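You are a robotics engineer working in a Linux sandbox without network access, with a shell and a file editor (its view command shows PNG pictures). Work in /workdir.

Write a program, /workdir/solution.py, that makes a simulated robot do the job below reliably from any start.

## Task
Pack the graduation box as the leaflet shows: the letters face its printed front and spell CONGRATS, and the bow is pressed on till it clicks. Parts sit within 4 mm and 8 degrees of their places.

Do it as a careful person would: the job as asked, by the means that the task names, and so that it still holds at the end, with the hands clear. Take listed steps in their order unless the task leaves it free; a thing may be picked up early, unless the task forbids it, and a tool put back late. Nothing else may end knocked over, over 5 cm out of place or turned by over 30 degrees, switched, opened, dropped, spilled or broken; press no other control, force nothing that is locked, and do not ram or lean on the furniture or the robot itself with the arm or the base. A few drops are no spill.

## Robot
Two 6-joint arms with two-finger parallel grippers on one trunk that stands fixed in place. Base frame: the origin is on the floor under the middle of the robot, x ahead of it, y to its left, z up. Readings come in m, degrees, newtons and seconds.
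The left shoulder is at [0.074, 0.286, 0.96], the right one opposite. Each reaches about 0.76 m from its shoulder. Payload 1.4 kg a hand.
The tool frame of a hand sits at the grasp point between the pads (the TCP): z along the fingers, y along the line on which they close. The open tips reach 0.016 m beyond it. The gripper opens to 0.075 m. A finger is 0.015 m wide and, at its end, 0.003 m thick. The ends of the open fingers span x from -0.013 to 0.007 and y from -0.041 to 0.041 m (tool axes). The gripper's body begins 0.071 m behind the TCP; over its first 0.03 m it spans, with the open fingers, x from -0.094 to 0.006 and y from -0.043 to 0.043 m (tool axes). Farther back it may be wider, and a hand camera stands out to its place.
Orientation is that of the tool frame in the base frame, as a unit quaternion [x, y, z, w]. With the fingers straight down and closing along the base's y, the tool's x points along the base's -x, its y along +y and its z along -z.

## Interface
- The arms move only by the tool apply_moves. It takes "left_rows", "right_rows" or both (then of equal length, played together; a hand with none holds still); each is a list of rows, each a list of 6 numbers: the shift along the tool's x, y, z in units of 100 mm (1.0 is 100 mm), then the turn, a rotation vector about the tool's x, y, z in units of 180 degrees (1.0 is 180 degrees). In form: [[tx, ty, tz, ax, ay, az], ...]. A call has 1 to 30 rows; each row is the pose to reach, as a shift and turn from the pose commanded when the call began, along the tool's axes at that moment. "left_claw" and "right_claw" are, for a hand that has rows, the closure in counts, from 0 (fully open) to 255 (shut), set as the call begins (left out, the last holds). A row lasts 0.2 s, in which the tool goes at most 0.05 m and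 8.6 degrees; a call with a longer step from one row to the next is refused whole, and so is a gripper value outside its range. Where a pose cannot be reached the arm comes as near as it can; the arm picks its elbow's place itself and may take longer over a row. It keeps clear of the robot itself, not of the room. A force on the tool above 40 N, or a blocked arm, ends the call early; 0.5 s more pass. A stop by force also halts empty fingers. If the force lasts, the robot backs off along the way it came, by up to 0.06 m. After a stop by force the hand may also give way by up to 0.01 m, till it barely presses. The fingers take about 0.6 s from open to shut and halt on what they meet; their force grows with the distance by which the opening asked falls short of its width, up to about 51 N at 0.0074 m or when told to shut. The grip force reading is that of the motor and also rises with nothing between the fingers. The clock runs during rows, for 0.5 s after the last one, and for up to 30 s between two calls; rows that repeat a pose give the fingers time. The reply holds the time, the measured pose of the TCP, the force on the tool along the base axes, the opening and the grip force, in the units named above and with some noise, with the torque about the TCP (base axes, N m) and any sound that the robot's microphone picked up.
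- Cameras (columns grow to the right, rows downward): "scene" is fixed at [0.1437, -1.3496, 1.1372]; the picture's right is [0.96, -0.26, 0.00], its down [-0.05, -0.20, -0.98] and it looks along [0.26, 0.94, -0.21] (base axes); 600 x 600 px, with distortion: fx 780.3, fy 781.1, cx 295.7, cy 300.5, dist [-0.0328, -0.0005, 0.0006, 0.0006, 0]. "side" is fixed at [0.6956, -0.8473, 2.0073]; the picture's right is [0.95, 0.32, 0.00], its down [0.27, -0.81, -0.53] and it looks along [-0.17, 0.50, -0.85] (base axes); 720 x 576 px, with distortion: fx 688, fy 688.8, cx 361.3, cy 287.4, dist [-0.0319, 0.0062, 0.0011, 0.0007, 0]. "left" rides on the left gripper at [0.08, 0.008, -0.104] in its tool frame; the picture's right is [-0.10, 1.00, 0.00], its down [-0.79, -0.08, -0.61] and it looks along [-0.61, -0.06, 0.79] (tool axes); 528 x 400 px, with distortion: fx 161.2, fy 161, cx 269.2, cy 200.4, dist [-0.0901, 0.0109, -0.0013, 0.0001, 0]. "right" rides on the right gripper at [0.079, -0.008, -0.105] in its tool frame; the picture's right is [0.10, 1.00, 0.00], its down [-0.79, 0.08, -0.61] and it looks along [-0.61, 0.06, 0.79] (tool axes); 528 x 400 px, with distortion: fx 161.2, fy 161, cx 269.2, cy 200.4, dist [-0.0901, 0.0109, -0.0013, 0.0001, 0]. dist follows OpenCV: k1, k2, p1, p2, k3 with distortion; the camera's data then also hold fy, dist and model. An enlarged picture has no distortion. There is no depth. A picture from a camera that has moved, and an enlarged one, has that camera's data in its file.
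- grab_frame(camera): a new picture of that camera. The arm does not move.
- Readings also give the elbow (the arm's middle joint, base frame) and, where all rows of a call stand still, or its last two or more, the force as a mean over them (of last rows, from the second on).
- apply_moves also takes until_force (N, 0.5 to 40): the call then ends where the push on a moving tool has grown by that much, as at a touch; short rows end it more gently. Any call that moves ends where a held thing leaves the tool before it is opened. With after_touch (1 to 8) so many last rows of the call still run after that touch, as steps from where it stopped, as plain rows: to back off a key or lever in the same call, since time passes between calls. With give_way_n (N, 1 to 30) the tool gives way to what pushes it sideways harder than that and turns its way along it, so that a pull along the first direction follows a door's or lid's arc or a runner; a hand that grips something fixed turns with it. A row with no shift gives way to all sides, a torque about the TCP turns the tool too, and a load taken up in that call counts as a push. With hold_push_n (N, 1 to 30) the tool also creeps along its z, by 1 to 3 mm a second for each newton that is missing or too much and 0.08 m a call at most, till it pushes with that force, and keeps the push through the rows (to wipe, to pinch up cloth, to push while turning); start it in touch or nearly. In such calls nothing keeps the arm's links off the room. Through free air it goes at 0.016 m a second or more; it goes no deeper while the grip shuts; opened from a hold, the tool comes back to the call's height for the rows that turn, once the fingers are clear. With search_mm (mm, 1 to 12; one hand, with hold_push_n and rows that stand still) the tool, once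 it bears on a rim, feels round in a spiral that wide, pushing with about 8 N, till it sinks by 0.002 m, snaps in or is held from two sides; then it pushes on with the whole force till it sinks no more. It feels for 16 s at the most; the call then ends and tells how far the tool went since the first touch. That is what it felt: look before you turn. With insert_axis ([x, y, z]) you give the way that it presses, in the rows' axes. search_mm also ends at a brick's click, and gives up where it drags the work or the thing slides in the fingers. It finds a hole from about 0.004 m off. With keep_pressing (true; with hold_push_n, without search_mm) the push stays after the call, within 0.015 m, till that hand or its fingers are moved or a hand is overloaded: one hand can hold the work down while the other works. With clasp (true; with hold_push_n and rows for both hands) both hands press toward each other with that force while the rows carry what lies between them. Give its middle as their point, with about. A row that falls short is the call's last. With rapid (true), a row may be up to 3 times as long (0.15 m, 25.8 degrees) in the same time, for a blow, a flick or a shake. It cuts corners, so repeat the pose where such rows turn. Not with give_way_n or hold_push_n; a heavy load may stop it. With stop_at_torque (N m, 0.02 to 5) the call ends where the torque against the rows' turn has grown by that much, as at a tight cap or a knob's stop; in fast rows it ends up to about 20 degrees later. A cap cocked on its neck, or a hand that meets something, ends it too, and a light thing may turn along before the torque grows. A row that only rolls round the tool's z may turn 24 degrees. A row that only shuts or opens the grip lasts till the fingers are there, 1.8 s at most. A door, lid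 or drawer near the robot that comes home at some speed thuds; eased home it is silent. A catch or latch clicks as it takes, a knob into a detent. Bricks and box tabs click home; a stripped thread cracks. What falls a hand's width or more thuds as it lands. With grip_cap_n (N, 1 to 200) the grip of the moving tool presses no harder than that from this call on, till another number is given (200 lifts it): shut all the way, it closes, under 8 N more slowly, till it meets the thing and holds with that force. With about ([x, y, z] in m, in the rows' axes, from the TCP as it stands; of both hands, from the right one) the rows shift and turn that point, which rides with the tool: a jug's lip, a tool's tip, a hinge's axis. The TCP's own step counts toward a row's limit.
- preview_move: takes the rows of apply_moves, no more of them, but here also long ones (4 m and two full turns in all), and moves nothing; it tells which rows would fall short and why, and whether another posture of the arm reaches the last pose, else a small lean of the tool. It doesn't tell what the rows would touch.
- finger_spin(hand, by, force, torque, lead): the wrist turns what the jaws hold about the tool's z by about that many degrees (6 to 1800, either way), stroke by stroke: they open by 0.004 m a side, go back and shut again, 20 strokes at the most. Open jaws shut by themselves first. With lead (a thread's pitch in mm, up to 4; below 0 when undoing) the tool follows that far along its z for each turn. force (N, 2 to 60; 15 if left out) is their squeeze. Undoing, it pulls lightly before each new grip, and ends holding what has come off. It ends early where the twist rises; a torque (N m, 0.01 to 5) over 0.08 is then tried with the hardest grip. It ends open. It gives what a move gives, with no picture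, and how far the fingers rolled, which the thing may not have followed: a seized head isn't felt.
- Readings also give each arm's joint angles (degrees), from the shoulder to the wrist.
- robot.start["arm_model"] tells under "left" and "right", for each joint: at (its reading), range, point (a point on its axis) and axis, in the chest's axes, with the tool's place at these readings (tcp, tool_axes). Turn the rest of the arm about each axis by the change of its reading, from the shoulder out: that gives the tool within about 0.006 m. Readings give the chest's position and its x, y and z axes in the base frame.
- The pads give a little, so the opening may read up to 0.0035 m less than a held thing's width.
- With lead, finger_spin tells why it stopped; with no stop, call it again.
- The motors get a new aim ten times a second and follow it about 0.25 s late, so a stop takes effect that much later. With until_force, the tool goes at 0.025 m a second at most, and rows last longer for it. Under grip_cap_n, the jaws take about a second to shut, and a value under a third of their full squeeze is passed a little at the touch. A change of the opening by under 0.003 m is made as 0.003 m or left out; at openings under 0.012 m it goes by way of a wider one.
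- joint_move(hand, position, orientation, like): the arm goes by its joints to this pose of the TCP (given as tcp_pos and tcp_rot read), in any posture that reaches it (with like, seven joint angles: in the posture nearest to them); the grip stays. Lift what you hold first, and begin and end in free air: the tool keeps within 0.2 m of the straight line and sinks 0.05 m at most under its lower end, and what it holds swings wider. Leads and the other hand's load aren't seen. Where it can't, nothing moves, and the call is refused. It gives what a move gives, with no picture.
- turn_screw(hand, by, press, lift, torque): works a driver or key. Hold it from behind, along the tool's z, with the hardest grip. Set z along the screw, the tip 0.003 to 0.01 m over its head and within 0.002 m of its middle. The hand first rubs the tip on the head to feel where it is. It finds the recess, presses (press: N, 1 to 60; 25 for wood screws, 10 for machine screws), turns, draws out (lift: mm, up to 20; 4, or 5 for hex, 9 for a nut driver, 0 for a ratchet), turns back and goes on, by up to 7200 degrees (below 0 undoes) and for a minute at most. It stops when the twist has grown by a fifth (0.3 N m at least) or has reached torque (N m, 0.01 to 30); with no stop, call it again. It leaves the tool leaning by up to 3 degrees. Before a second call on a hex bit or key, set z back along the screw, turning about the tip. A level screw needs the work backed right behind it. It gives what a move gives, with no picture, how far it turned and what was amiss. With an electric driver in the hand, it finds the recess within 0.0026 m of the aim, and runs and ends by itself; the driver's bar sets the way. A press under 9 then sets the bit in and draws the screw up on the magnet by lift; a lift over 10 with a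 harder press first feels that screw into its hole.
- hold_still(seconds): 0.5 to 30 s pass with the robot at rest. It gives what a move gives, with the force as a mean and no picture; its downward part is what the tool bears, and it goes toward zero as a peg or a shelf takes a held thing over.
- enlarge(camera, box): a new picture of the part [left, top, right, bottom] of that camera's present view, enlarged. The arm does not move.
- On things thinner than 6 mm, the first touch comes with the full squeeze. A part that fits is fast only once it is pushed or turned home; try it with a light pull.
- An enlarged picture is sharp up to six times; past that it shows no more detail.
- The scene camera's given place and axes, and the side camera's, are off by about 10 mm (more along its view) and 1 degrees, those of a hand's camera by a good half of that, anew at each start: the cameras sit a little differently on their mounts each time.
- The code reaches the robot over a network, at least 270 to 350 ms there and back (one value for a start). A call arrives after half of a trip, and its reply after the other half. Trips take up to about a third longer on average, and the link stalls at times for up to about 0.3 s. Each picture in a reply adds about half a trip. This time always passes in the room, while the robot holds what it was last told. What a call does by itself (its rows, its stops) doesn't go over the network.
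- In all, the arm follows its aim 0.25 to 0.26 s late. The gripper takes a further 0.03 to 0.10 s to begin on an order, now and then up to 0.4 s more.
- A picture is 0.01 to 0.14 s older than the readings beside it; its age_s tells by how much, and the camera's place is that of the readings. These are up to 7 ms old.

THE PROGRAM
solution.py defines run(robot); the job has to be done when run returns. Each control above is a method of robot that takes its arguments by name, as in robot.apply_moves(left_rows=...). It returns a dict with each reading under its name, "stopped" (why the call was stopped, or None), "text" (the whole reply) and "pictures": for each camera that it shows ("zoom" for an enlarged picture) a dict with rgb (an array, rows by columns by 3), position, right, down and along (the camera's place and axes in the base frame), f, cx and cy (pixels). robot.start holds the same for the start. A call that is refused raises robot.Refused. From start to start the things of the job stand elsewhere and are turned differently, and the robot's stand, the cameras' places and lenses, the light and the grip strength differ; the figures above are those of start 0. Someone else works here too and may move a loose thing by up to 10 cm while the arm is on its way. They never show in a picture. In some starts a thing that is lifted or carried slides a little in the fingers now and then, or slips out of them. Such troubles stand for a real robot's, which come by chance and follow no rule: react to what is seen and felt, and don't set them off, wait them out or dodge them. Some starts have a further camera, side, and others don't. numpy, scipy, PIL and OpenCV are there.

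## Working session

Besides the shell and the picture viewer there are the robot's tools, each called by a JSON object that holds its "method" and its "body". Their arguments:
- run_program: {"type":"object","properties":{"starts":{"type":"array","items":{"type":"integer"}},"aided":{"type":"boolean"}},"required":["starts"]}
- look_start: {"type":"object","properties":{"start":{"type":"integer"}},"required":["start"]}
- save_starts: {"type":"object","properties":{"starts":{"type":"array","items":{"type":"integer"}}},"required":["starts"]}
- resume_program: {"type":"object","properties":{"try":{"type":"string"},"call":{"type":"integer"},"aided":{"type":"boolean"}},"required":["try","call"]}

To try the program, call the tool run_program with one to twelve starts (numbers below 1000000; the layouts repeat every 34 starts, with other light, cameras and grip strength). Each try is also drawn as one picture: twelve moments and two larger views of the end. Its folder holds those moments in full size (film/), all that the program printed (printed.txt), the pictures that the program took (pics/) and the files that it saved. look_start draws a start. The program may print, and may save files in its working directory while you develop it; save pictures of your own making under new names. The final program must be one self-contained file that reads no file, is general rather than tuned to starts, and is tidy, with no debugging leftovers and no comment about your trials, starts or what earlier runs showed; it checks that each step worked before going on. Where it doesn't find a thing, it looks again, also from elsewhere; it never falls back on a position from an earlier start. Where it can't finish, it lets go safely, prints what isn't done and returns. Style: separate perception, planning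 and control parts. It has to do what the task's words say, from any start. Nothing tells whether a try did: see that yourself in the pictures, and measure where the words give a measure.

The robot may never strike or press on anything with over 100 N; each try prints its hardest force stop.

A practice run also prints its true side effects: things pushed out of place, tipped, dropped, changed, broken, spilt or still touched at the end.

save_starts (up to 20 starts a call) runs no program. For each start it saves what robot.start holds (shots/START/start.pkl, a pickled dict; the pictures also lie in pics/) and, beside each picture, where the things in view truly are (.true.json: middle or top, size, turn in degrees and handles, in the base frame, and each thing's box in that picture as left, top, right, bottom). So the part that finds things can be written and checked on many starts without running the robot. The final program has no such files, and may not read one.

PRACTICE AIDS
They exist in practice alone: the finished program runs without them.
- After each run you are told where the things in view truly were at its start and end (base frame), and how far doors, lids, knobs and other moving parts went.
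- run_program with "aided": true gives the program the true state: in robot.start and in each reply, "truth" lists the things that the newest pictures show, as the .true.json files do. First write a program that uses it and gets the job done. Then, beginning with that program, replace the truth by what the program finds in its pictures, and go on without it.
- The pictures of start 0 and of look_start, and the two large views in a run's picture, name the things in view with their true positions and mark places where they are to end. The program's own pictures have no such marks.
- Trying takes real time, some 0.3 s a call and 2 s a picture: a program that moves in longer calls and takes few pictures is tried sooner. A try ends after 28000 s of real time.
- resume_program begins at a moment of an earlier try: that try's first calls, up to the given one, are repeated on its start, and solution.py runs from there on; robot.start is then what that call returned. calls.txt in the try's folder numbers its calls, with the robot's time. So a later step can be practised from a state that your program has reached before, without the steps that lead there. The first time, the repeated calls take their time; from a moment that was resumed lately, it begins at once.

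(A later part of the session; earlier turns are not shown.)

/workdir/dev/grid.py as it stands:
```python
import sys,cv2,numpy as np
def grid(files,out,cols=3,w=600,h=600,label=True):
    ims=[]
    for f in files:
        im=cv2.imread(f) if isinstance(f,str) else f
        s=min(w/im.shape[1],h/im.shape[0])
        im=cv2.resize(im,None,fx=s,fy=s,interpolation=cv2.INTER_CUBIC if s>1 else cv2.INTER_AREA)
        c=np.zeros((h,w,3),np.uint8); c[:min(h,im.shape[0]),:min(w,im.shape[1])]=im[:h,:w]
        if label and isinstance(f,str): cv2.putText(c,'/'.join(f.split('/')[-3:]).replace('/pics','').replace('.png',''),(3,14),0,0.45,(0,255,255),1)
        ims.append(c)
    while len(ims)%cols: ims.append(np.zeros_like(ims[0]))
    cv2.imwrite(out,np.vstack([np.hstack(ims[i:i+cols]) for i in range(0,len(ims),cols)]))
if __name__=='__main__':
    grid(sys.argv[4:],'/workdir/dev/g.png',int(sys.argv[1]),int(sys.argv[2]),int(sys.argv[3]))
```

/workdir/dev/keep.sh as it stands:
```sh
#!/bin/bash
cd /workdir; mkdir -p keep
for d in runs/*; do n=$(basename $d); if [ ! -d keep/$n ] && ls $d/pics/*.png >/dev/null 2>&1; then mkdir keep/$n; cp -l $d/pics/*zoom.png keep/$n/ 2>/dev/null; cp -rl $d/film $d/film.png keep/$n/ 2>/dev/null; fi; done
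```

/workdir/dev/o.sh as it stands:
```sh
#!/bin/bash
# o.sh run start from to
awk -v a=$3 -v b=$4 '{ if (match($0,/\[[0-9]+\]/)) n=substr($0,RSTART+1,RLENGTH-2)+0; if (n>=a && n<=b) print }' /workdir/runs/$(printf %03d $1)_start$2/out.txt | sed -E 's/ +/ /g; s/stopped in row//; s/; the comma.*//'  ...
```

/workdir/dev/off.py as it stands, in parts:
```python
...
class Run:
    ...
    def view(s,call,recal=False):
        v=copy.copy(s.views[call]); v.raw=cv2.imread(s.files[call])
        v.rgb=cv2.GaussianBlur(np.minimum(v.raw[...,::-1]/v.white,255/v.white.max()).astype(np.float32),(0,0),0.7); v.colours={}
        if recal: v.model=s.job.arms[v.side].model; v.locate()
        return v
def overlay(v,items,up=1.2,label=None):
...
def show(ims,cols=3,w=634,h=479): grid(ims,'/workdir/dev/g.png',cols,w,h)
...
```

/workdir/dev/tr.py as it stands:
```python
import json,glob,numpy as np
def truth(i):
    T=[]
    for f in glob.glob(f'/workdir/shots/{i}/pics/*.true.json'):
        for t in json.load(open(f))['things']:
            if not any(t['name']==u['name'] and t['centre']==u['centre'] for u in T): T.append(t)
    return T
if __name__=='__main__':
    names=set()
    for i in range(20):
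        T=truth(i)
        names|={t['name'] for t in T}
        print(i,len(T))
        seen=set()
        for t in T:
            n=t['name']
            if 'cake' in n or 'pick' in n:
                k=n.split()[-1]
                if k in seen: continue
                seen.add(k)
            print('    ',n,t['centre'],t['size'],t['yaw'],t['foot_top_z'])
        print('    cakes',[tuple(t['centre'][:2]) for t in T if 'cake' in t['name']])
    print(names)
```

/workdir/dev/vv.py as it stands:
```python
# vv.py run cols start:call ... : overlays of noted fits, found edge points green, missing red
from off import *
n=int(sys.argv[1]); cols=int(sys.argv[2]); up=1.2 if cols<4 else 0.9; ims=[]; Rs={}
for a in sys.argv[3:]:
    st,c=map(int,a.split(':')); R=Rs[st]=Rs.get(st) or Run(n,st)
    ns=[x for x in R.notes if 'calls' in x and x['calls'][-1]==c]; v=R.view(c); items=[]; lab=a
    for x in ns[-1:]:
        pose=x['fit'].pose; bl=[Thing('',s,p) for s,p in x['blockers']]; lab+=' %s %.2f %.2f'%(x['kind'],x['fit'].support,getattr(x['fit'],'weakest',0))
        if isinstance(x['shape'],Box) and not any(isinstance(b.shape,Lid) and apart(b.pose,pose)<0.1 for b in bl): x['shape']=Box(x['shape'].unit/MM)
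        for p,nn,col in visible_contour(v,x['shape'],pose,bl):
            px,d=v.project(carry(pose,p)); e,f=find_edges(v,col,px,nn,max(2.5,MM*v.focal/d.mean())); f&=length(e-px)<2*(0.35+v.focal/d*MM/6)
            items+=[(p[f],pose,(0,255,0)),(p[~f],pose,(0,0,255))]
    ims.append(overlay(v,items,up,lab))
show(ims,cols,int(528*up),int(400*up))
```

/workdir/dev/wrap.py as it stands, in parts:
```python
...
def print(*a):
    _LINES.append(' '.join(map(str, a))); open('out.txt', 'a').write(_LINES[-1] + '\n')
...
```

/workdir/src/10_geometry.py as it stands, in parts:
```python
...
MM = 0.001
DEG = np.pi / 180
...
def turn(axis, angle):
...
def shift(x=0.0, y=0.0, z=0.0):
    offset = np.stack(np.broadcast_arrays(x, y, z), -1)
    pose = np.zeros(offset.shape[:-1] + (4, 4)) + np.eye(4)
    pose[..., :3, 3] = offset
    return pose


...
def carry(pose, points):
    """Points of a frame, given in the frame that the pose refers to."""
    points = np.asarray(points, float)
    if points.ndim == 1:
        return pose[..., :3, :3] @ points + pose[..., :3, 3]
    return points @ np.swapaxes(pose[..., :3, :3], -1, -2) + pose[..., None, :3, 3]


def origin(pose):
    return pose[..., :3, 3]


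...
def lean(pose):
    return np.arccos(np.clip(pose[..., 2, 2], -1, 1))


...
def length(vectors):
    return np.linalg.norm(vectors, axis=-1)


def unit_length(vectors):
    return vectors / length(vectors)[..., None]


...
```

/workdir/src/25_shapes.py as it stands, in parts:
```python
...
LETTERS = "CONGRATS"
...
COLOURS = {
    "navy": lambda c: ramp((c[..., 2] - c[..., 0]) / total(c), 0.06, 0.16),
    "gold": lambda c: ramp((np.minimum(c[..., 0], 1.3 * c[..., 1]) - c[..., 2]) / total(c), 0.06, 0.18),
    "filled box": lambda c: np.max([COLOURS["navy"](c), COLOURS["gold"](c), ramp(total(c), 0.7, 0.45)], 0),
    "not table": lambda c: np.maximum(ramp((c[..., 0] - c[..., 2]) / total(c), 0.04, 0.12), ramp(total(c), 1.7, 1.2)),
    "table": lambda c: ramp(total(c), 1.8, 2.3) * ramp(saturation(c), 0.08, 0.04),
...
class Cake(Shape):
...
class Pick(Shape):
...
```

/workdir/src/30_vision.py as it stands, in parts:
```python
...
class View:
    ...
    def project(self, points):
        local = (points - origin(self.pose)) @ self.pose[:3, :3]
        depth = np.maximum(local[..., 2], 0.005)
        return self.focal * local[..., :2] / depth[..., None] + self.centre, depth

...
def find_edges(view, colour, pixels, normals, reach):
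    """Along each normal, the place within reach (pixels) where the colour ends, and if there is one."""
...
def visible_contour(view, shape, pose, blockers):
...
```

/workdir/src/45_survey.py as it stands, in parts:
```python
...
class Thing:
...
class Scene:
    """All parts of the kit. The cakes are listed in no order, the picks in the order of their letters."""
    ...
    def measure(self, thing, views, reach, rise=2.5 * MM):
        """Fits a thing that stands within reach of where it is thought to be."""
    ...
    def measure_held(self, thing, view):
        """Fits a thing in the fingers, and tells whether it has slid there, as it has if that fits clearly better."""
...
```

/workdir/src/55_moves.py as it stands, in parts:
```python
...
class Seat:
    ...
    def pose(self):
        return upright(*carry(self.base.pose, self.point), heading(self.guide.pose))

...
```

```bash
cd /workdir/dev && cat > t73.py <<'E'
from off import *
for n,st in ((48,2),(48,8)):
    R=Run(n,st); s=''
    for x in R.notes:
        if 'cake' in x['name'] and 'fit' in x and x['calls'][0]<(700 if st==2 else 999):
            s+=' %s%d'%(x['kind'][0],x['fit'].support*100)
        if x['kind']=='gripped': print(s,end=' | %d %s:'%(x['call'],x['name'][:6])); s=''
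    print(s)
E
python3 t73.py | sed 's/ | /\n/g' | cut -c1-120; python3 vv.py 48 4 8:424 8:432 8:441 8:457 8:271 8:285 8:359 8:371 2>&1 | tail -1
```

```text
 l90 l88 l86
96 lemon : h77 h80 h78 l84
123 box:
156 insert: l89 l80 l67
187 chocol: h81 h74 h69 l61 l87 l82 l81
215 lemon : h91 h75 h67 l62 l89 l88 l85
243 red ve: h8 a68 l67 l65 l69
264 red ve: h79 h75 h70 l52 l89 l89 l88
292 lemon : h72 h73 h67 l51 l89 l80 l75
320 lemon : h87 h89 h82 h86 h84 h80 l57 l87 l77 l70
360 red ve: h78 h78 h58 l50 l88 l81 l77
388 lemon : h89 h83 h68 l59 l87 l85 l84
416 chocol: h90 h87 h73 l58
445 pick C: l62 l61 l67
472 pick O: l60 l60 l63
499 pick N: l53 l52 l47 l51 l48 l42 l49 l51 l63 l59
556 pick N: l52 l50 l41 l52 l52 l41 l54 l52 l64
610 pick G: l57 l54 l43 l57 l55 l52 l53 l41 l53 l54 l51 l53 l57 l63
685 pick R: l58 l57
717 pick A:
759 pick T:
786 pick S:
837 pick N:
 l90 l88 l77
95 chocol: h85 h87 h90 l77 l90 l87 l89
121 lemon : h84 h81 h90 l88
158 bow:
182 box:
198 insert: l89 l87 l85
228 chocol: h85 h81 h73 l68 l88 l82 l79
259 lemon : h80 h72 h51 l56 l88 l84 l85
289 red ve: h83 h76 h48 l51 l83 l80 l79
318 lemon : h82 h80 h50 l48 l88 l87 l89
347 lemon : h77 h76 h77 h67 l51 l89 l87 l84
380 red ve: h1 a91 l90 l88 l84
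399 red ve: h79 h71 h68 l69 l88 l83 l82
427 lemon : h67 h50 h46 h38 h67 h48 h21 a5 a5 a12 a3 a0 a5
KeyError: 424
```

```bash
cd /workdir/dev && python3 vv.py 48 4 8:425 8:441 8:445 8:457 2>&1 | tail -1; ./o.sh 48 8 427 440 110;  ./o.sh 48 2 497 560 100 | grep -v "locate\|down" 
```

```text
[427] gripped lemon cake err -0.1 0.8 -0.5 | 0.0 0.0 0.1 gap 42.2 grip 1.0 F -0.5 0.2 0.6 J3 127
[432] hold lemon cake sup 0.68 n 145 d 0.8 -0.1 -0.2 | 0.5 -1.3 1.4 | truth 2.6 -0.5 -1.2 yaw -21.6
[433] locate box sup 1.00 n 152 d 1.9 -1.8 0.0 | 0.1 0.0 -0.1 | truth 1.0 -1.9 -1.6 yaw 89.9
[433] miss lemon cake max 2.0 z 48.8 48.8
[434] hover lemon cake err 0.2 0.7 0.4 | -0.1 0.2 -0.1 gap 42.2 grip 0.9 F -1.6 4.0 -0.2 J3 64
[436] hold lemon cake sup 0.50 n 146 d -0.5 -1.0 -0.1 | -1.2 1.3 -1.5 | truth -1.0 -1.0 -0.6 yaw 20.2
[437] locate box sup 0.97 n 194 d -1.7 0.3 -0.2 | 0.1 0.0 0.1 | truth -0.6 -1.5 -1.8 yaw -90.0
[437] miss lemon cake max 2.3 z 0.7 0.7
[439] hover lemon cake err -0.4 -0.9 -0.5 | -0.1 0.0 -0.1 gap 42.2 grip 1.4 F 0.4 0.0 0.8 J3 60
[499] gripped pick N err -0.5 -0.5 0.8 | -0.1 0.1 0.6 gap 26.5 grip 14.8 F 0.2 1.4 0.2 J3 110
[504] hold pick N sup 0.94 n 162 d -0.5 -0.1 -0.3 | -0.3 1.7 0.7 | truth 1.5 0.5 -1.4 yaw -89.6
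[505] miss pick N max 5.5 z 35.5 35.5
[506] hover pick N err -1.5 -0.2 -0.6 | -0.1 0.3 -0.1 gap 26.5 grip 14.9 F 0.1 0.0 0.2 J3 71
[508] hold pick N sup 0.92 n 161 d -0.3 -0.0 -0.4 | -0.2 1.7 0.3 | truth 1.2 -0.4 -1.9 yaw 89.7
[509] miss pick N max 0.6 z -2.3 -2.3
[510] seated pick N err 12.6 0.2 7.3 | -0.0 -2.9 0.0 gap 26.5 grip 15.0 F 1.3 1.3 1.4 J3 73
[512] hold pick N sup 0.92 n 132 d 3.9 0.1 0.3 | -0.0 -5.6 0.5 | truth 0.8 -0.8 -1.6 yaw 89.6
[512] miss pick N max 15.9 z 9.4 9.4
[517] hold pick N sup 0.93 n 164 d 3.7 0.1 -0.5 | 0.1 -4.8 0.2 | truth 1.1 0.2 -1.5 yaw 89.6
[518] miss pick N max 2.2 z 18.4 18.4
[519] hover pick N err 2.4 -0.2 3.2 | -0.1 -0.3 -0.1 gap 26.5 grip 14.2 F 3.8 2.5 0.4 J3 60
[521] hold pick N sup 0.93 n 162 d 3.4 0.2 -0.5 | 0.1 -4.5 0.4 | truth 0.2 -0.3 -2.8 yaw 89.6
[522] miss pick N max 1.9 z 0.6 0.6
[523] seated pick N err 11.1 1.0 12.6 | 0.1 -2.7 0.1 gap 26.5 grip 15.4 F -0.7 -0.9 5.0 J3 64
[525] hold pick N sup 0.89 n 140 d 5.9 0.1 0.1 | -0.1 -8.5 0.2 | truth 0.1 -0.6 -2.1 yaw -89.9
[525] miss pick N max 17.6 z 12.0 12.0
[530] hold pick N sup 0.93 n 164 d 5.5 0.3 -0.7 | 0.3 -7.9 0.5 | truth 1.3 0.8 -2.3 yaw -89.6
[531] miss pick N max 1.7 z 19.1 19.1
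[532] hover pick N err -1.8 0.2 -3.6 | 0.2 0.2 -0.1 gap 26.5 grip 15.2 F -0.1 0.2 1.4 J3 57
[534] hold pick N sup 0.93 n 163 d 5.5 0.2 -0.6 | 0.1 -7.7 0.8 | truth 1.0 0.1 -2.1 yaw -89.8
[535] miss pick N max 1.5 z -5.5 -5.5
[536] seated pick N err -1.3 0.8 1.4 | 0.1 0.4 -0.1 gap 26.5 grip 14.7 F 0.0 -1.2 2.1 J3 59
[538] hold pick N sup 0.90 n 124 d 5.6 0.2 -0.3 | 0.2 -8.6 0.4 | truth 0.1 -0.3 -1.2 yaw 89.8
[538] miss pick N max 4.6 z 7.6 7.6
[543] result pick N -0.7 2.8 4.4 yaw -0.6 False
== pick N left tilt 16 cost 1.4
[556] gripped pick N err 2.0 0.8 1.5 | 0.2 -0.3 1.0 gap 26.5 grip 15.8 F 0.3 -1.1 0.9 J3 79
[560] hold pick N sup 0.91 n 162 d 0.3 0.6 -0.4 | 0.7 1.2 0.5 | truth 0.8 1.2 -2.6 yaw 89.8
```

View /workdir/dev/g.png

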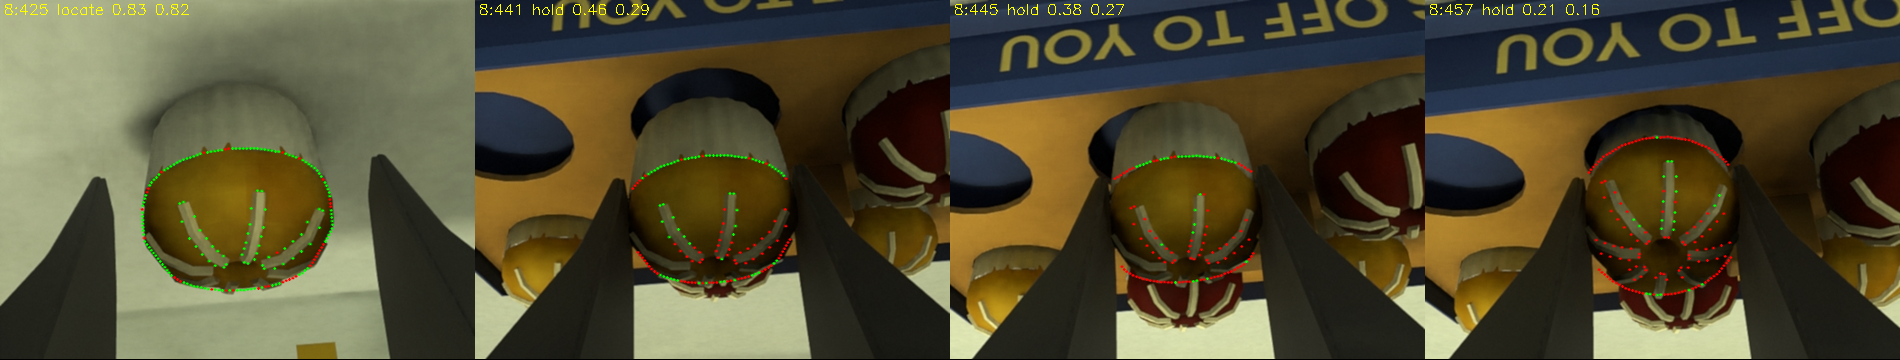

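```bash
cd /workdir/dev && python3 vv.py 48 4 2:505 2:509 2:512 2:525 2>&1 | tail -1; ./o.sh 48 2 485 526 130 | grep  "==\|red vel"; cat > t70.py <<'E'
from off import *
R=Run(int(sys.argv[1]),int(sys.argv[2])); np.set_printoptions(precision=1)
for m in R.moves:
    if int(sys.argv[3])<=m['call']<=int(sys.argv[4]): print(m['call'],m['side'],'goal',m['goal']/DEG,'err',(m['q']-m['goal'])/DEG,'cmd',(m['cmd']-m['goal'])/DEG)
E
python3 t70.py 48 2 503 512
```

```text
== pick N right tilt 20 cost 1.5
[505] locate red velvet sup 0.54 n 222 d 5.3 1.9 -0.1 | 0.0 0.1 0.8 | truth 4.3 1.2 -6.0 yaw -21.2
[509] locate red velvet sup 0.52 n 228 d -0.7 -0.6 0.9 | -0.2 0.1 0.1 | truth 3.6 0.6 -5.1 yaw -21.0
[512] locate red velvet sup 0.48 n 149 d 2.5 -1.2 -3.0 | -0.4 0.5 -3.4 | truth 7.1 0.5 -8.1 yaw 21.6
[518] locate red velvet sup 0.51 n 240 d -2.9 0.6 1.8 | -0.1 0.1 1.4 | truth 4.1 1.0 -6.3 yaw -21.1
[522] locate red velvet sup 0.49 n 241 d -0.3 -0.3 0.4 | -0.2 0.1 0.1 | truth 3.8 0.7 -5.9 yaw -21.0
[525] locate red velvet sup 0.43 n 148 d 1.4 -3.3 -2.2 | -0.5 0.3 -5.5 | truth 5.2 -0.5 -8.1 yaw 22.5
503 right goal [ 42.3  46.4  66.6  51.4 101.4  36.4] err [ 0.   0.  -0.3  0.2  0.2  0.4] cmd [ 0.5  1.7 -1.2  1.1  1.3  1. ]
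506 right goal [ 42.4  48.2  71.8  43.1 102.5  36.9] err [ 0.  -0.   0.1  0.2  0.1  0.1] cmd [ 0.5  1.7  1.  -1.2  1.3  0.9]
507 right goal [ 42.5  48.2  71.9  43.4 102.6  37.1] err [-0.   0.2 -0.2 -0.1 -0.  -0. ] cmd [ 0.5  0.6  0.1 -0.7  1.2  0.8]
510 right goal [ 42.5  49.9  74.4  38.8 102.5  36.6] err [ 0.  -0.4 -0.5 -2.   0.1 -0. ] cmd [ 0.5  1.7  1.  -1.3 -1.2 -0.9]
511 right goal [ 42.5  49.5  73.9  36.9 102.6  36.6] err [-0.  -0.   0.4 -0.4 -0.1 -0.2] cmd [ 0.5  1.   0.7  1.5 -1.3 -0.9]
```

View /workdir/dev/g.png

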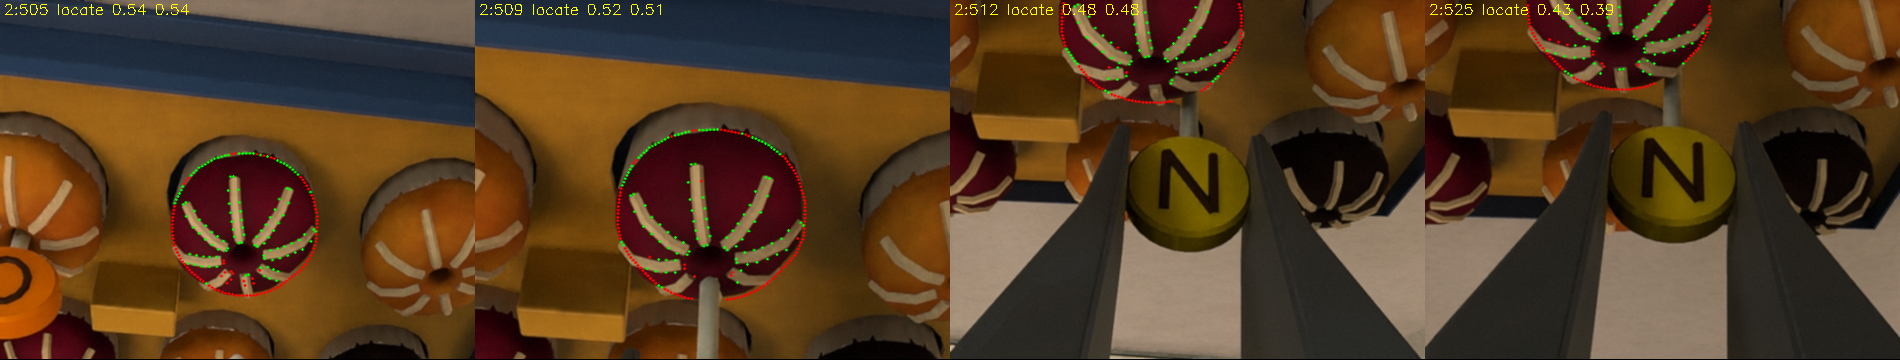

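```bash
cd /workdir/dev && cat > t74.py <<'E'
# relative errors (held thing minus base) at hover, along the horizontal line of sight / across / z
from off import *
import pickle
def err(x): 
    t=x['truth']; return carry(x['fit'].pose,[0,0,(t['foot_top_z'][1]-t['foot_top_z'][0])/2])-t['centre']
np.set_printoptions(precision=1)
for n,st in [(48,s) for s in (2,3,10,11,14)]+[(44,6),(44,7),(43,4),(38,0)]:
    R=Run(n,st); N=R.notes; out={'pick':[], 'cake':[]}; bad=0
    for i,x in enumerate(N[:-3]):
        if x['kind']=='hover' and N[i+1]['kind']=='hold' and N[i+2]['kind']=='locate' and N[i+1]['truth'] and N[i+2]['truth']:
            k='pick' if 'pick' in x['name'] else 'cake' if 'cake' in x['name'] else None
            if not k: continue
            v=R.views[N[i+1]['calls'][0]]; ray=origin(N[i+1]['fit'].pose)-origin(v.pose); T=turn(Z,-np.arctan2(ray[1],ray[0]))[:3,:3]
            out[k].append(np.r_[T@err(N[i+1]),T@(err(N[i+1])-err(N[i+2]))]/MM)
        if x['kind']=='seated' and 'pick' in x['name']: bad+=length(x['d'])>6*MM
    print(n,st,*['%s own %s rel %s sd %s'%(k,np.mean(a,0)[:3],np.mean(a,0)[3:],np.std(a,0)[3:]) for k,a in out.items()],bad)
E
python3 t74.py
```

```text
48 2 pick own [ 1.3 -0.1 -2.3] rel [-1.4 -0.1  1.9] sd [1.6 0.8 1.2] cake own [-0.2  0.4 -1.9] rel [ 0.5 -0.1  0.5] sd [1.2 0.5 0.9] 6
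48 3 pick own [0.1 2.3 3.6] rel [-0.4 -0.1  0.4] sd [0.3 0.5 0.4] cake own [-1.3  2.   3.5] rel [ 0.2 -0.  -0.1] sd [1.2 0.7 0.8] 0
48 10 pick own [-2.7 -0.6  4.2] rel [ 0.  -0.4  1.1] sd [0.5 0.4 0.9] cake own [-3.  -2.3  4.7] rel [0.3 0.3 0.4] sd [0.5 0.6 0.7] 0
48 11 pick own [-0.3  1.9  2.1] rel [-0.5 -0.4  0.5] sd [0.8 0.5 0.8] cake own [-2.   0.2  2.7] rel [ 0.6  0.4 -0.5] sd [0.8 0.3 0.5] 0
48 14 pick own [-1.1  0.4 -2.8] rel [-0.4 -0.1  0.2] sd [0.9 0.5 0.4] cake own [-0.5 -0.5 -2.4] rel [ 0.4 -0.2  0.4] sd [1.6 0.4 0.8] 2
44 6 pick own [-1.  -1.7  2.5] rel [ 0.9  0.  -0.4] sd [0.5 0.4 0.6] cake own [ 0.  -1.9  2.7] rel [ 1.1 -0.1 -0.3] sd [1.2 0.4 0.6] 0
44 7 pick own [ 0.7  0.4 -1.2] rel [ 0.3 -0.2 -0.4] sd [0.5 0.3 0.4] cake own [ 0.8  1.  -2.1] rel [-0.1  0.4  0.6] sd [1.5 0.4 0.9] 1
43 4 pick own [-0.6  0.7 -1. ] rel [ 0.5  0.  -0.2] sd [0.7 0.4 0.7] cake own [-0.6  0.3 -0.2] rel [ 0.1 -0.4  1.2] sd [1.2 0.6 0.7] 1
38 0 pick own [-0.1  1.8  0.7] rel [-0.4 -0.2  1.1] sd [0.8 0.5 0.6] cake own [-1.6  1.1  0.9] rel [ 0.1 -0.3  0.5] sd [1.8 0.6 1. ] 0
```

```bash
cd /workdir/dev && cat > t75.py <<'E'
# each pick seating: believed miss at last hover (along sight, across), relative errors, outcome
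from off import *
def err(x): 
    t=x['truth']; return carry(x['fit'].pose,[0,0,(t['foot_top_z'][1]-t['foot_top_z'][0])/2])-t['centre'] if t else np.zeros(3)*np.nan
np.set_printoptions(precision=1); A=[]
for n,st in [(48,s) for s in (2,3,10,11,14)]+[(44,6),(44,7),(43,4)]:
    R=Run(n,st); N=R.notes
    for i,x in enumerate(N[:-3]):
        if x['kind']=='seated' and 'pick' in x['name']:
            h,c,m=N[i-3:i]; v=R.views[h['calls'][0]]; ray=origin(h['fit'].pose)-origin(v.pose); T=turn(Z,-np.arctan2(ray[1],ray[0]))[:3,:3]
            m2=[y for y in N[i:i+5] if y['kind']=='miss']
            row=np.r_[(T@m['miss'][0])[:2]/MM,(T@(err(h)-err(c)))[:2]/MM,(T@h['fit'].pose[:3,2])[0]/DEG,h['truth']['tilt'] if h['truth'] else np.nan,x['d']/MM,T@m2[0]['miss'][0]/MM if m2 else np.zeros(3)]
            A.append(row)
            if length(x['d'])>4.5*MM: print(n,st,x['call'],x['name'][-1],'miss',row[:2],'relerr',row[2:4],'lean',row[4:6],'seat',row[6:9],'after',row[9:])
A=np.array(A); G=A[length(A[:,6:9])<4.5]; print(len(A),len(G)); print(np.nanpercentile(np.c_[G,G[:,:2]+G[:,2:4]],[0,10,50,90,100],0))
E
python3 t75.py
```

```text
48 2 510 N miss [0.6 0. ] relerr [-2.5 -0.7] lean [0.1 2. ] seat [12.6  0.2  7.3] after [13.3  8.7  9.4]
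48 2 523 N miss [1.8 0.8] relerr [-3.7 -0.4] lean [-0.  2.] seat [11.1  1.  12.6] after [12.7 12.2 12. ]
48 2 566 N miss [ 1.5 -1. ] relerr [-2.5 -0.8] lean [0.3 1. ] seat [11.8  0.8 12.1] after [16.3 -7.4 16.5]
48 2 579 N miss [1.8 0.2] relerr [-2.7 -0.5] lean [0. 1.] seat [12.1  1.9 12.5] after [16.3 -6.1 17. ]
48 2 621 G miss [ 1.1 -0.8] relerr [-3.1 -1.1] lean [-0.7  3. ] seat [10.  -1.8  5.7] after [10.2  8.9  7.5]
48 2 644 G miss [0.6 2.2] relerr [-2.4 -0.7] lean [0.6 3. ] seat [12.3 -2.2  8.1] after [11.5  7.1  9. ]
48 14 695 S miss [-0.4  1. ] relerr [nan nan] lean [ 1. nan] seat [0.4 0.1 4.8] after [-8.   0.7 12. ]
48 14 718 S miss [-0.4 -1.4] relerr [nan nan] lean [-0.3  nan] seat [6.4 0.3 7.5] after [ 2.9  1.6 14.5]
48 14 731 S miss [-0.6 -0.7] relerr [nan nan] lean [-1.2  nan] seat [ 9.6 -0.2 10.2] after [12.9  3.1 14.1]Traceback (most recent call last):
  File "/workdir/dev/t75.py", line 10, in <module>
    h,c,m=N[i-3:i]; v=R.views[h['calls'][0]]; ray=origin(h['fit'].pose)-origin(v.pose); T=turn(Z,-np.arctan2(ray[1],ray[0]))[:3,:3]
                              ~^^^^^^^^^
KeyError: 'calls'
```

```bash
cd /workdir/dev && sed -i "s/if x\['kind'\]=='seated' and 'pick' in x\['name'\]:/if x['kind']=='seated' and 'pick' in x['name'] and 'calls' in N[i-3]:/" t75.py && python3 t75.py | tail -8; ./o.sh 48 14 684 748 100 | grep -v "down\|hover"; python3 vv.py 48 4 14:694 14:697 14:717 14:720 14:730 14:733 14:513 14:515 2>&1 | tail -1
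```

```text
44 7 889 G miss [ 2.4 -0.6] relerr [ 0.1 -0.1] lean [0.4 1. ] seat [12.   0.2 11.1] after [17.2  2.  14.5]
43 4 558 R miss [-3.4 -0.2] relerr [ 0.5 -0.6] lean [0.1 2. ] seat [1.3 2.3 9.7] after [-3.1 -0.5 18.2]
69 58
[[-5.6 -1.8 -2.6 -1.2 -2.2  0.  -1.9 -1.7 -1.7 -5.6 -1.6 -0.4 -5.  -2. ]
 [-1.7 -1.4 -1.1 -0.8 -0.4  0.  -1.3 -0.8 -0.6 -2.  -0.6  0.  -2.4 -1.5]
 [-0.2 -0.   0.2 -0.2  0.2  1.  -0.3  0.   0.1  0.   0.   1.1 -0.  -0.2]
 [ 1.2  1.1  1.2  0.5  2.4  3.   0.5  1.   1.4  0.8  0.6  2.8  1.8  1.2]
 [ 2.1  1.9  1.5  1.   6.   5.   2.4  2.9  2.6  1.4  0.9  7.6  3.3  1.8]]
[684] locate chocolate sup 0.74 n 254 d -0.4 -0.7 0.0 | -0.1 -0.3 -0.3 | truth -1.8 0.0 -2.0 yaw 22.
[684] miss pick S max 2.3 z -2.5 -2.5
[688] hold pick S sup 0.74 n 118 d 0.2 0.1 -0.9 | -0.1 1.2 -0.5
[689] locate chocolate sup 0.76 n 255 d 0.5 0.2 0.1 | -0.1 -0.3 0.1 | truth -1.2 0.2 -2.0 yaw 22.3
[689] miss pick S max 3.1 z 1.7 1.7
[693] hold pick S sup 0.70 n 114 d 0.3 0.6 -1.5 | 0.4 2.0 0.3
[694] locate chocolate sup 0.74 n 253 d -0.5 0.2 0.4 | -0.1 -0.2 -0.0 | truth -1.7 0.4 -1.6 yaw 22.2
[694] miss pick S max 1.1 z -2.9 -2.9
[695] seated pick S err 0.4 0.1 4.8 | 0.3 0.1 0.1 gap 27.0 grip 10.5 F -0.4 -0.9 3.2 J3 63
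[697] hold pick S sup 0.84 n 99 d -7.2 -0.7 3.1 | -0.6 8.3 -1.4
[697] locate chocolate sup 0.58 n 185 d 0.9 -0.2 -2.9 | -0.0 -0.1 -0.1 | truth -1.8 0.1 -3.0 yaw 22.
[697] miss pick S max 8.1 z 12.0 12.0
[702] hold pick S sup 0.74 n 112 d -8.0 -0.9 2.2 | -0.8 9.3 -1.4
[703] locate chocolate sup 0.77 n 240 d -0.3 -0.1 2.7 | 0.0 -0.2 0.1 | truth -1.1 0.0 -1.8 yaw 22.3
[703] miss pick S max 1.0 z 17.0 17.0
[706] hold pick S sup 0.69 n 109 d -7.9 -1.0 2.3 | -0.7 8.6 -0.4
[707] locate chocolate sup 0.74 n 238 d -0.0 0.3 -0.7 | -0.1 -0.2 -0.0 | truth -1.2 0.4 -2.5 yaw 22.
[707] miss pick S max 2.7 z -3.6 -3.6
[711] hold pick S sup 0.76 n 109 d -7.9 -0.7 2.2 | -0.5 8.8 -1.3
[712] locate chocolate sup 0.77 n 246 d 0.0 -0.1 0.0 | -0.0 -0.2 -0.0 | truth -1.1 0.2 -2.4 yaw 22.2
[712] miss pick S max 2.2 z 2.1 2.1
[716] hold pick S sup 0.72 n 109 d -7.9 -0.9 2.3 | -0.7 8.7 -1.3
[717] locate chocolate sup 0.75 n 241 d -0.1 0.0 -0.1 | -0.1 -0.1 0.1 | truth -1.3 0.2 -2.5 yaw 22.3
[717] miss pick S max 1.5 z -0.8 -0.8
[718] seated pick S err 6.4 0.3 7.5 | -0.1 -1.8 -0.0 gap 26.8 grip 9.5 F -0.6 0.1 3.6 J3 75
[720] hold pick S sup 0.79 n 95 d -13.7 -2.0 5.4 | -1.8 13.4 -6.5
[720] locate chocolate sup 0.64 n 146 d -1.4 0.1 -3.9 | -0.3 -0.4 -0.3 | truth -2.8 -0.5 -4.4 yaw 22
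[720] miss pick S max 3.3 z 14.5 14.5
[725] hold pick S sup 0.78 n 111 d -5.0 -0.9 0.9 | -0.5 7.9 3.2
[726] locate chocolate sup 0.74 n 223 d 1.6 -0.4 3.8 | -0.1 -0.1 0.1 | truth -1.0 -1.0 -2.6 yaw 22.1
[726] miss pick S max 6.4 z 15.2 15.2
[729] hold pick S sup 0.73 n 103 d -3.8 -0.3 0.1 | 0.1 6.5 0.4
[730] locate chocolate sup 0.77 n 215 d 0.5 0.4 -0.3 | -0.3 0.0 -0.1 | truth -0.5 -0.5 -2.9 yaw 22.0
[730] miss pick S max 0.9 z -1.7 -1.7
[731] seated pick S err 9.6 -0.2 10.2 | -0.1 -2.4 -0.3 gap 26.8 grip 8.3 F -2.0 -0.7 2.0 J3 92
[733] hold pick S sup 0.76 n 87 d -2.4 0.2 1.0 | 0.8 5.9 -1.4
[733] locate chocolate sup 0.69 n 128 d -0.9 -0.6 -3.5 | -0.5 -0.2 -0.2 | truth -1.5 -1.1 -4.4 yaw 2
[733] miss pick S max 13.2 z 14.1 14.1
[738] hold pick S sup 0.38 n 105 d 1.1 -2.9 1.6 | -4.9 -2.7 -0.6
[738] miss pick S max 2.0 z 48.0 48.0
[741] hold pick S sup 0.23 n 107 d -1.4 0.3 0.5 | -1.7 -0.3 -1.6
[741] miss pick S max 0.1 z -1.7 -1.7
[742] seated pick S err -2.5 0.6 -1.9 | -0.2 0.4 -0.0 gap 26.8 grip 8.5 F 0.4 -1.2 1.2 J3 110
[744] hold pick S sup 0.20 n 105 d -0.9 -0.1 2.5 | -0.1 -0.9 3.9
[744] miss pick S max 2.5 z -1.9 -1.9
 [745] STOPPED ['heard: thud']
[747] locate pick S sup 0.02 n 165 d 0.3 2.9 0.4 | 0.8 -0.1 0.4
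[747] LOST pick S
Traceback (most recent call last):
 File "solution.py", line 2327, in run
 try: spy, job = resume(robot); job.pack()
 ~~~~~~~~^^
 File "solution.py", line 2223, in pack
 self.place(pick, self.seat(cake, 0, 0, Cake.HOLE_FLOOR, 20))
 ~~~~~~~~~~^^^^^^^^^^^^^^^^^^^^^^^^^^^^^^^^^^^^^^^^^^^^^^^^^^
 File "solution.py", line 2168, in place
 self.persist(self.bring, thing, seat)
 ~~~~~~~~~~~~^^^^^^^^^^^^^^^^^^^^^^^^^
 File "solution.py", line 2102, in persist
 self.mend(troubles.pop())
 ~~~~~~~~~^^^^^^^^^^^^^^^^
 File "solution.py", line 2115, in mend
 self.hand(min(free, key=lambda side: length(self.arms[side].model.base - trouble.thing.middle))).se
 ~~~~~~~~~~~~~~~~~~~~~~~~~~~~~~~~~~~~~~~~~~~~~~~~~~~~~~~~~~~~~~~~~~~~~~~~~~~~~~~~~~~~~~~~~~~~~~~~~~~
 File "solution.py", line 1888, in search
 for pose in self.scene.guesses(thing, self.eye.look_at(spot + circle(0.12 + thing.shape.radius, 0))
 ~~~~~~~~~~~~~~~~~~^^^^^^^^^^^^^^^^^^^^^^^^^^^^^^^^^^^^^^^^^^^^^^^^^^^^^^^^^^^^^^^^^^^^^^
 File "solution.py", line 1236, in guesses
 found = candidates([view], thing.shape, thing.level, 3, lambda spots: clear(spots) & (depth_in(self
 File "solution.py", line 898, in candidates
 plan = plan_map(views, shape.plan_colour, table + shape.plan_height * shape.unit)
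 File "solution.py", line 890, in plan_map
 layers.append(np.where(seen, sample(view.colour(colour), pixels), np.nan))
 ~~~~~~~~~~~^^^^^^^^
 File "solution.py", line 715, in colour
 self.colours[name] = (COLOURS[name](self.rgb) if name in COLOURS else likeness(self.rgb, name)).ast
 ~~~~~~~~^^^^^^^^^^^^^^^^
 File "solution.py", line 671, in likeness
 tolerance = np.interp(abs(wrap(hue(wanted) - 20 * DEG)), [30 * DEG, 90 * DEG], [4 * DEG, 14 * DEG])
 ~~~^^^^^^^^
 File "solution.py", line 310, in hue
 return np.arctan2(np.sqrt(3) * (rgb[..., 1] - rgb[..., 2]), 2 * rgb[..., 0] - rgb[..., 1] - rgb[...
 ~~~^^^^^^^^
IndexError: too many indices for array: array is 0-dimensional, but 1 were indexed
```

```bash
cd /workdir/dev && cat > t76.py <<'E'
# cake colours: support and along-sight error relative to the held pick
from off import *
from multiprocessing import Pool
COLOURS['c1']=lambda c: -0.5*np.log(c[...,2]+0.03)
COLOURS['c2']=lambda c: -0.35*np.log((c[...,2]+0.03)*(c[...,1]+0.03))
COLOURS['c3']=lambda c: -0.55*np.log((c[...,2]+0.04)*(c[...,1]+0.04))
COLOURS['c4']=lambda c: -0.8*np.log(c[...,2]+0.04)
CS=sys.argv[1:]
def err(pose,t): return carry(pose,[0,0,(t['foot_top_z'][1]-t['foot_top_z'][0])/2])-t['centre']
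def work(a):
    n,st=a; R=Run(n,st); out=[]; N=R.notes
    for i,x in enumerate(N):
        if 'fit' not in x or not isinstance(x['shape'],Cake) or not x['truth'] or x['fit'].support<0.3 or x['kind']=='again': continue
        hov=i>1 and N[i-2]['kind']=='hover' and 'pick' in N[i-1]['name'] and N[i-1]['truth']
        if not hov and i%3: continue
        bl=[Thing('',s,p) for s,p in x['blockers']]; v=R.view(x['calls'][0]); sh=Cake(x['shape'].unit/MM); sc=Scene.__new__(Scene)
        ray=origin(x['before'])-origin(v.pose); T=turn(Z,-np.arctan2(ray[1],ray[0]))[:3,:3]
        for col in CS:
            sh.colour=col; t=Thing('',sh,x['before']); sc.things=bl+[t]
            f=sc.measure(t,[v],6*MM) if x['kind']=='locate' else sc.measure_held(t,v)[0]
            e=T@(err(f.pose,x['truth'])-err(N[i-1]['fit'].pose,N[i-1]['truth']))/MM if hov else np.zeros(3)*np.nan
            t.pose=t.pose@shift(.03,.03); g=sc.measure(t,[v],6*MM)
            out.append((col,st,f.support,g.support if g.points>30 else 0,*e))
    return out
if __name__=='__main__':
    A=sum(Pool(2).map(work,[(48,s) for s in (2,3,8,10,11,14)]+[(44,6),(44,7),(43,4)]),[])
    np.set_printoptions(precision=2)
    for nm in CS:
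        T=np.array([a[1:] for a in A if a[0]==nm]); H=T[np.isfinite(T[:,3])]
        print(nm,len(T),'sup',np.percentile(T[:,1],[0,2,10,50]),'false',np.percentile(T[:,2],[50,90,98]),'along',np.array([H[H[:,0]==s,3].mean() for s in np.unique(H[:,0])]).round(1),'sd %.2f'%H[:,3].std())
E
time python3 t76.py crumb c1 c2 c3 c4
```

```text
crumb 382 sup [0.32 0.44 0.54 0.72] false [0.1  0.21 0.32] along [ 1.5  0.4 -0.5 -0.9 -0.4 -0.   0.6  0.5] sd 1.26
c1 382 sup [0.41 0.49 0.55 0.75] false [0.1  0.21 0.37] along [ 1.2  0.2 -0.7 -0.9 -0.6  0.   0.5  0.5] sd 1.31
c2 382 sup [0.3  0.48 0.57 0.77] false [0.1  0.21 0.36] along [ 1.4  0.3 -0.7 -1.  -0.5 -0.   0.5  0.4] sd 1.40
c3 382 sup [0.33 0.55 0.61 0.8 ] false [0.11 0.24 0.37] along [ 1.3  0.3 -0.7 -1.1 -0.6 -0.1  0.5  0.4] sd 1.39
c4 382 sup [0.46 0.55 0.6  0.8 ] false [0.11 0.24 0.36] along [ 1.3  0.2 -0.7 -1.  -0.6 -0.1  0.5  0.4] sd 1.36
real	2m15.282s
user	3m59.075s
sys	0m0.573s
```

```bash
cd /workdir/dev && python3 vv.py 48 4 14:693 14:716 14:729 2:508 2:619 14:738 14:515 14:546 2>&1 | tail -1; ./o.sh 48 14 508 520 110
```

```text
[509] locate pick O sup 0.60 n 171 d 0.7 -0.7 2.2 | -0.4 2.9 0.5 | truth 0.1 -0.4 -2.2 yaw -89.5
[509] result pick O 0.6 1.1 2.1 yaw -1.9 True
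== pick N right tilt 32 cost 2.3
[513] locate pick N sup 0.83 n 163 d 0.6 3.4 -0.4 | -0.1 0.1 -1.1 | truth 0.4 -0.9 -2.2 yaw 89.9
[515] locate pick N sup 0.60 n 176 d 0.2 0.1 -0.3 | 0.2 -0.5 -0.5 | truth 0.3 -0.8 -2.6 yaw 89.4
[515] LOST pick N
[520] again rack sup 0.72 n 193 d 6.1 -0.9 -6.0 | 0.0 0.1 1.9
== pick N right tilt 32 cost 2.2
```

View /workdir/dev/g.png

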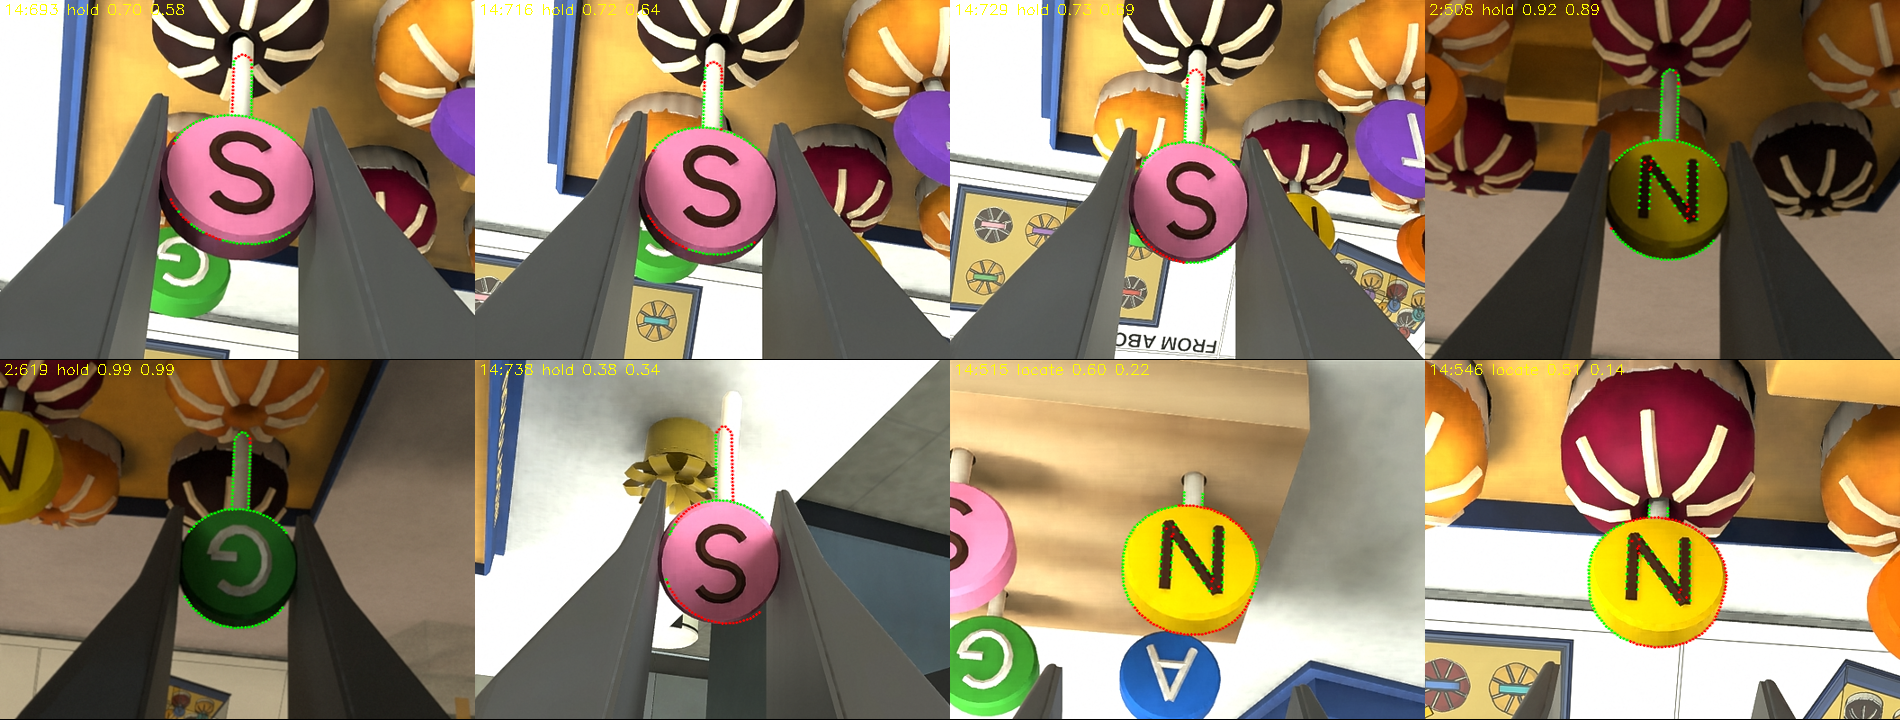

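```bash
cd /workdir/dev && cat > t77.py <<'E'
# pick colours: support and errors
import off
from off import *
from multiprocessing import Pool
old=off.likeness; oldw=COLOURS['white']
def tint(rgb,e): return (rgb+e)/(rgb+e).sum(-1,keepdims=True)
def mk(g,d0,e): return lambda rgb,w: -g*np.log(length(tint(rgb,e)-tint(np.array(w),e))+d0)
def mk2(g,d0,e,k):
    def f(rgb,w):
        w=tint(np.array(w),e); d=tint(rgb,e)-w; a=unit_length(w-1/3); d=d-k*(d@a)[...,None]*a
        return -g*np.log(length(d)+d0)
    return f
lb=lambda c: 0.8*np.log(c[...,2]+0.04)
V=dict(old=(old,oldw),a=(mk(.7,.05,.01),oldw),b=(mk(.7,.05,.01),lb),c=(mk(1,.08,.01),lb),d=(mk2(1,.05,.01,.5),lb),e=(mk2(1.2,.1,.01,.4),lb),f=(mk2(1.,.03,.005,.6),lb))
CS=sys.argv[1:]
def work(a):
    n,st=a; R=Run(n,st); out=[]; N=R.notes
    for i,x in enumerate(N):
        if 'fit' not in x or not isinstance(x['shape'],Pick) or x['fit'].support<0.4 or x['kind']=='again' or (i%2 and x['fit'].support>0.8): continue
        bl=[Thing('',s,p) for s,p in x['blockers']]; v=R.view(x['calls'][0]); sh=Pick(x['shape'].unit/MM,x['name'][-1],x['shape'].colour); sc=Scene.__new__(Scene)
        for col in CS:
            off.likeness,COLOURS['white']=V[col]; v.colours={}; t=Thing('',sh,x['before']); sc.things=bl+[t]
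            f=sc.measure(t,[v],8*MM) if x['kind']=='locate' else sc.measure_held(t,v)[0]
            e=lean(f.pose)/DEG-x['truth']['tilt'] if x['truth'] else np.nan
            t.pose=t.pose@shift(.03,.03); g=sc.measure(t,[v],8*MM)
            out.append((col,st,x['calls'][0],LETTERS.index(sh.letter),f.trust,g.trust if g.points>30 else 0,e))
    return out
if __name__=='__main__':
    A=sum(Pool(2).map(work,[(48,s) for s in (2,3,10,11,14)]+[(44,6),(44,7),(43,4),(38,0)]),[])
    np.set_printoptions(precision=2)
    for nm in CS:
        T=np.array([a[1:] for a in A if a[0]==nm])
        print(nm,len(T),'trust',np.percentile(T[:,3],[0,2,10,50]),'false',np.percentile(T[:,4],[50,90,98]),'10% by letter',np.array([np.percentile(T[T[:,2]==k,3],10) for k in range(8)]),'tilt',np.nanpercentile(abs(T[:,5]),[50,90,98]),T[np.argsort(T[:,3])[:3],:2].astype(int).tolist())
E
time python3 t77.py old a b c d e f
```

```text
old 407 trust [0.34 0.51 0.65 0.95] false [0.02 0.1  0.19] 10% by letter [0.6  0.69 0.63 0.61 0.74 0.68 0.89 0.68] tilt [0.53 1.98 3.39] [[14, 546], [14, 515], [2, 791]]
a 407 trust [0.34 0.54 0.65 0.95] false [0.05 0.23 0.36] 10% by letter [0.57 0.73 0.69 0.57 0.76 0.67 0.91 0.65] tilt [0.53 1.98 3.78] [[14, 668], [2, 795], [2, 791]]
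b 407 trust [0.36 0.53 0.63 0.94] false [0.06 0.22 0.32] 10% by letter [0.6  0.73 0.69 0.57 0.75 0.63 0.92 0.6 ] tilt [0.5  1.88 3.53] [[14, 668], [2, 795], [6, 583]]
c 407 trust [0.47 0.56 0.66 0.95] false [0.09 0.24 0.38] 10% by letter [0.6  0.73 0.7  0.59 0.75 0.63 0.92 0.68] tilt [0.51 1.9  3.69] [[2, 795], [6, 583], [2, 791]]
d 407 trust [0.4  0.55 0.65 0.95] false [0.09 0.24 0.44] 10% by letter [0.6  0.73 0.7  0.6  0.74 0.63 0.92 0.63] tilt [0.51 1.87 3.55] [[2, 795], [2, 791], [6, 583]]
e 407 trust [0.37 0.55 0.65 0.94] false [0.09 0.25 0.43] 10% by letter [0.61 0.73 0.7  0.59 0.75 0.63 0.91 0.63] tilt [0.51 1.89 3.47] [[2, 795], [2, 809], [2, 791]]
f 407 trust [0.4  0.55 0.64 0.94] false [0.1  0.27 0.46] 10% by letter [0.6  0.73 0.7  0.6  0.72 0.63 0.92 0.67] tilt [0.51 1.87 3.44] [[2, 795], [2, 791], [11, 619]]
real	5m31.172s
user	9m41.628s
sys	0m4.229s
```

```bash
cd /workdir/dev && cat > t78.py <<'E'
import sys; a=sys.argv[2:]; col=sys.argv[1]; sys.argv=sys.argv[:1]
from t77 import *
off.likeness,COLOURS['white']=V[col]; ims=[]
for s in a:
    n,st,c=map(int,s.split(':')); R=Run(n,st); x=[x for x in R.notes if x.get('calls')==[c] and 'pick' in x['name']][0]
    bl=[Thing('',s,p) for s,p in x['blockers']]; v=R.view(c); sh=Pick(x['shape'].unit/MM,x['name'][-1],x['shape'].colour); sc=Scene.__new__(Scene); t=Thing('',sh,x['before']); sc.things=bl+[t]
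    f=sc.measure(t,[v],8*MM) if x['kind']=='locate' else sc.measure_held(t,v)[0]; pose=f.pose; items=[]
    for p,nn,cl in visible_contour(v,sh,pose,bl):
        px,d=v.project(carry(pose,p)); e,k=find_edges(v,cl,px,nn,max(2.5,MM*v.focal/d.mean())); k&=length(e-px)<2*(0.35+v.focal/d*MM/6)
        items+=[(p[k],pose,(0,255,0)),(p[~k],pose,(0,0,255))]
    ims.append(overlay(v,items,.9,s+' %.2f'%f.support))
show(ims,4,475,360)
E
python3 t78.py c 48:14:693 48:14:716 48:14:738 48:14:546 48:2:795 44:6:583 48:14:668 48:11:619
```

```text
(no output)
```

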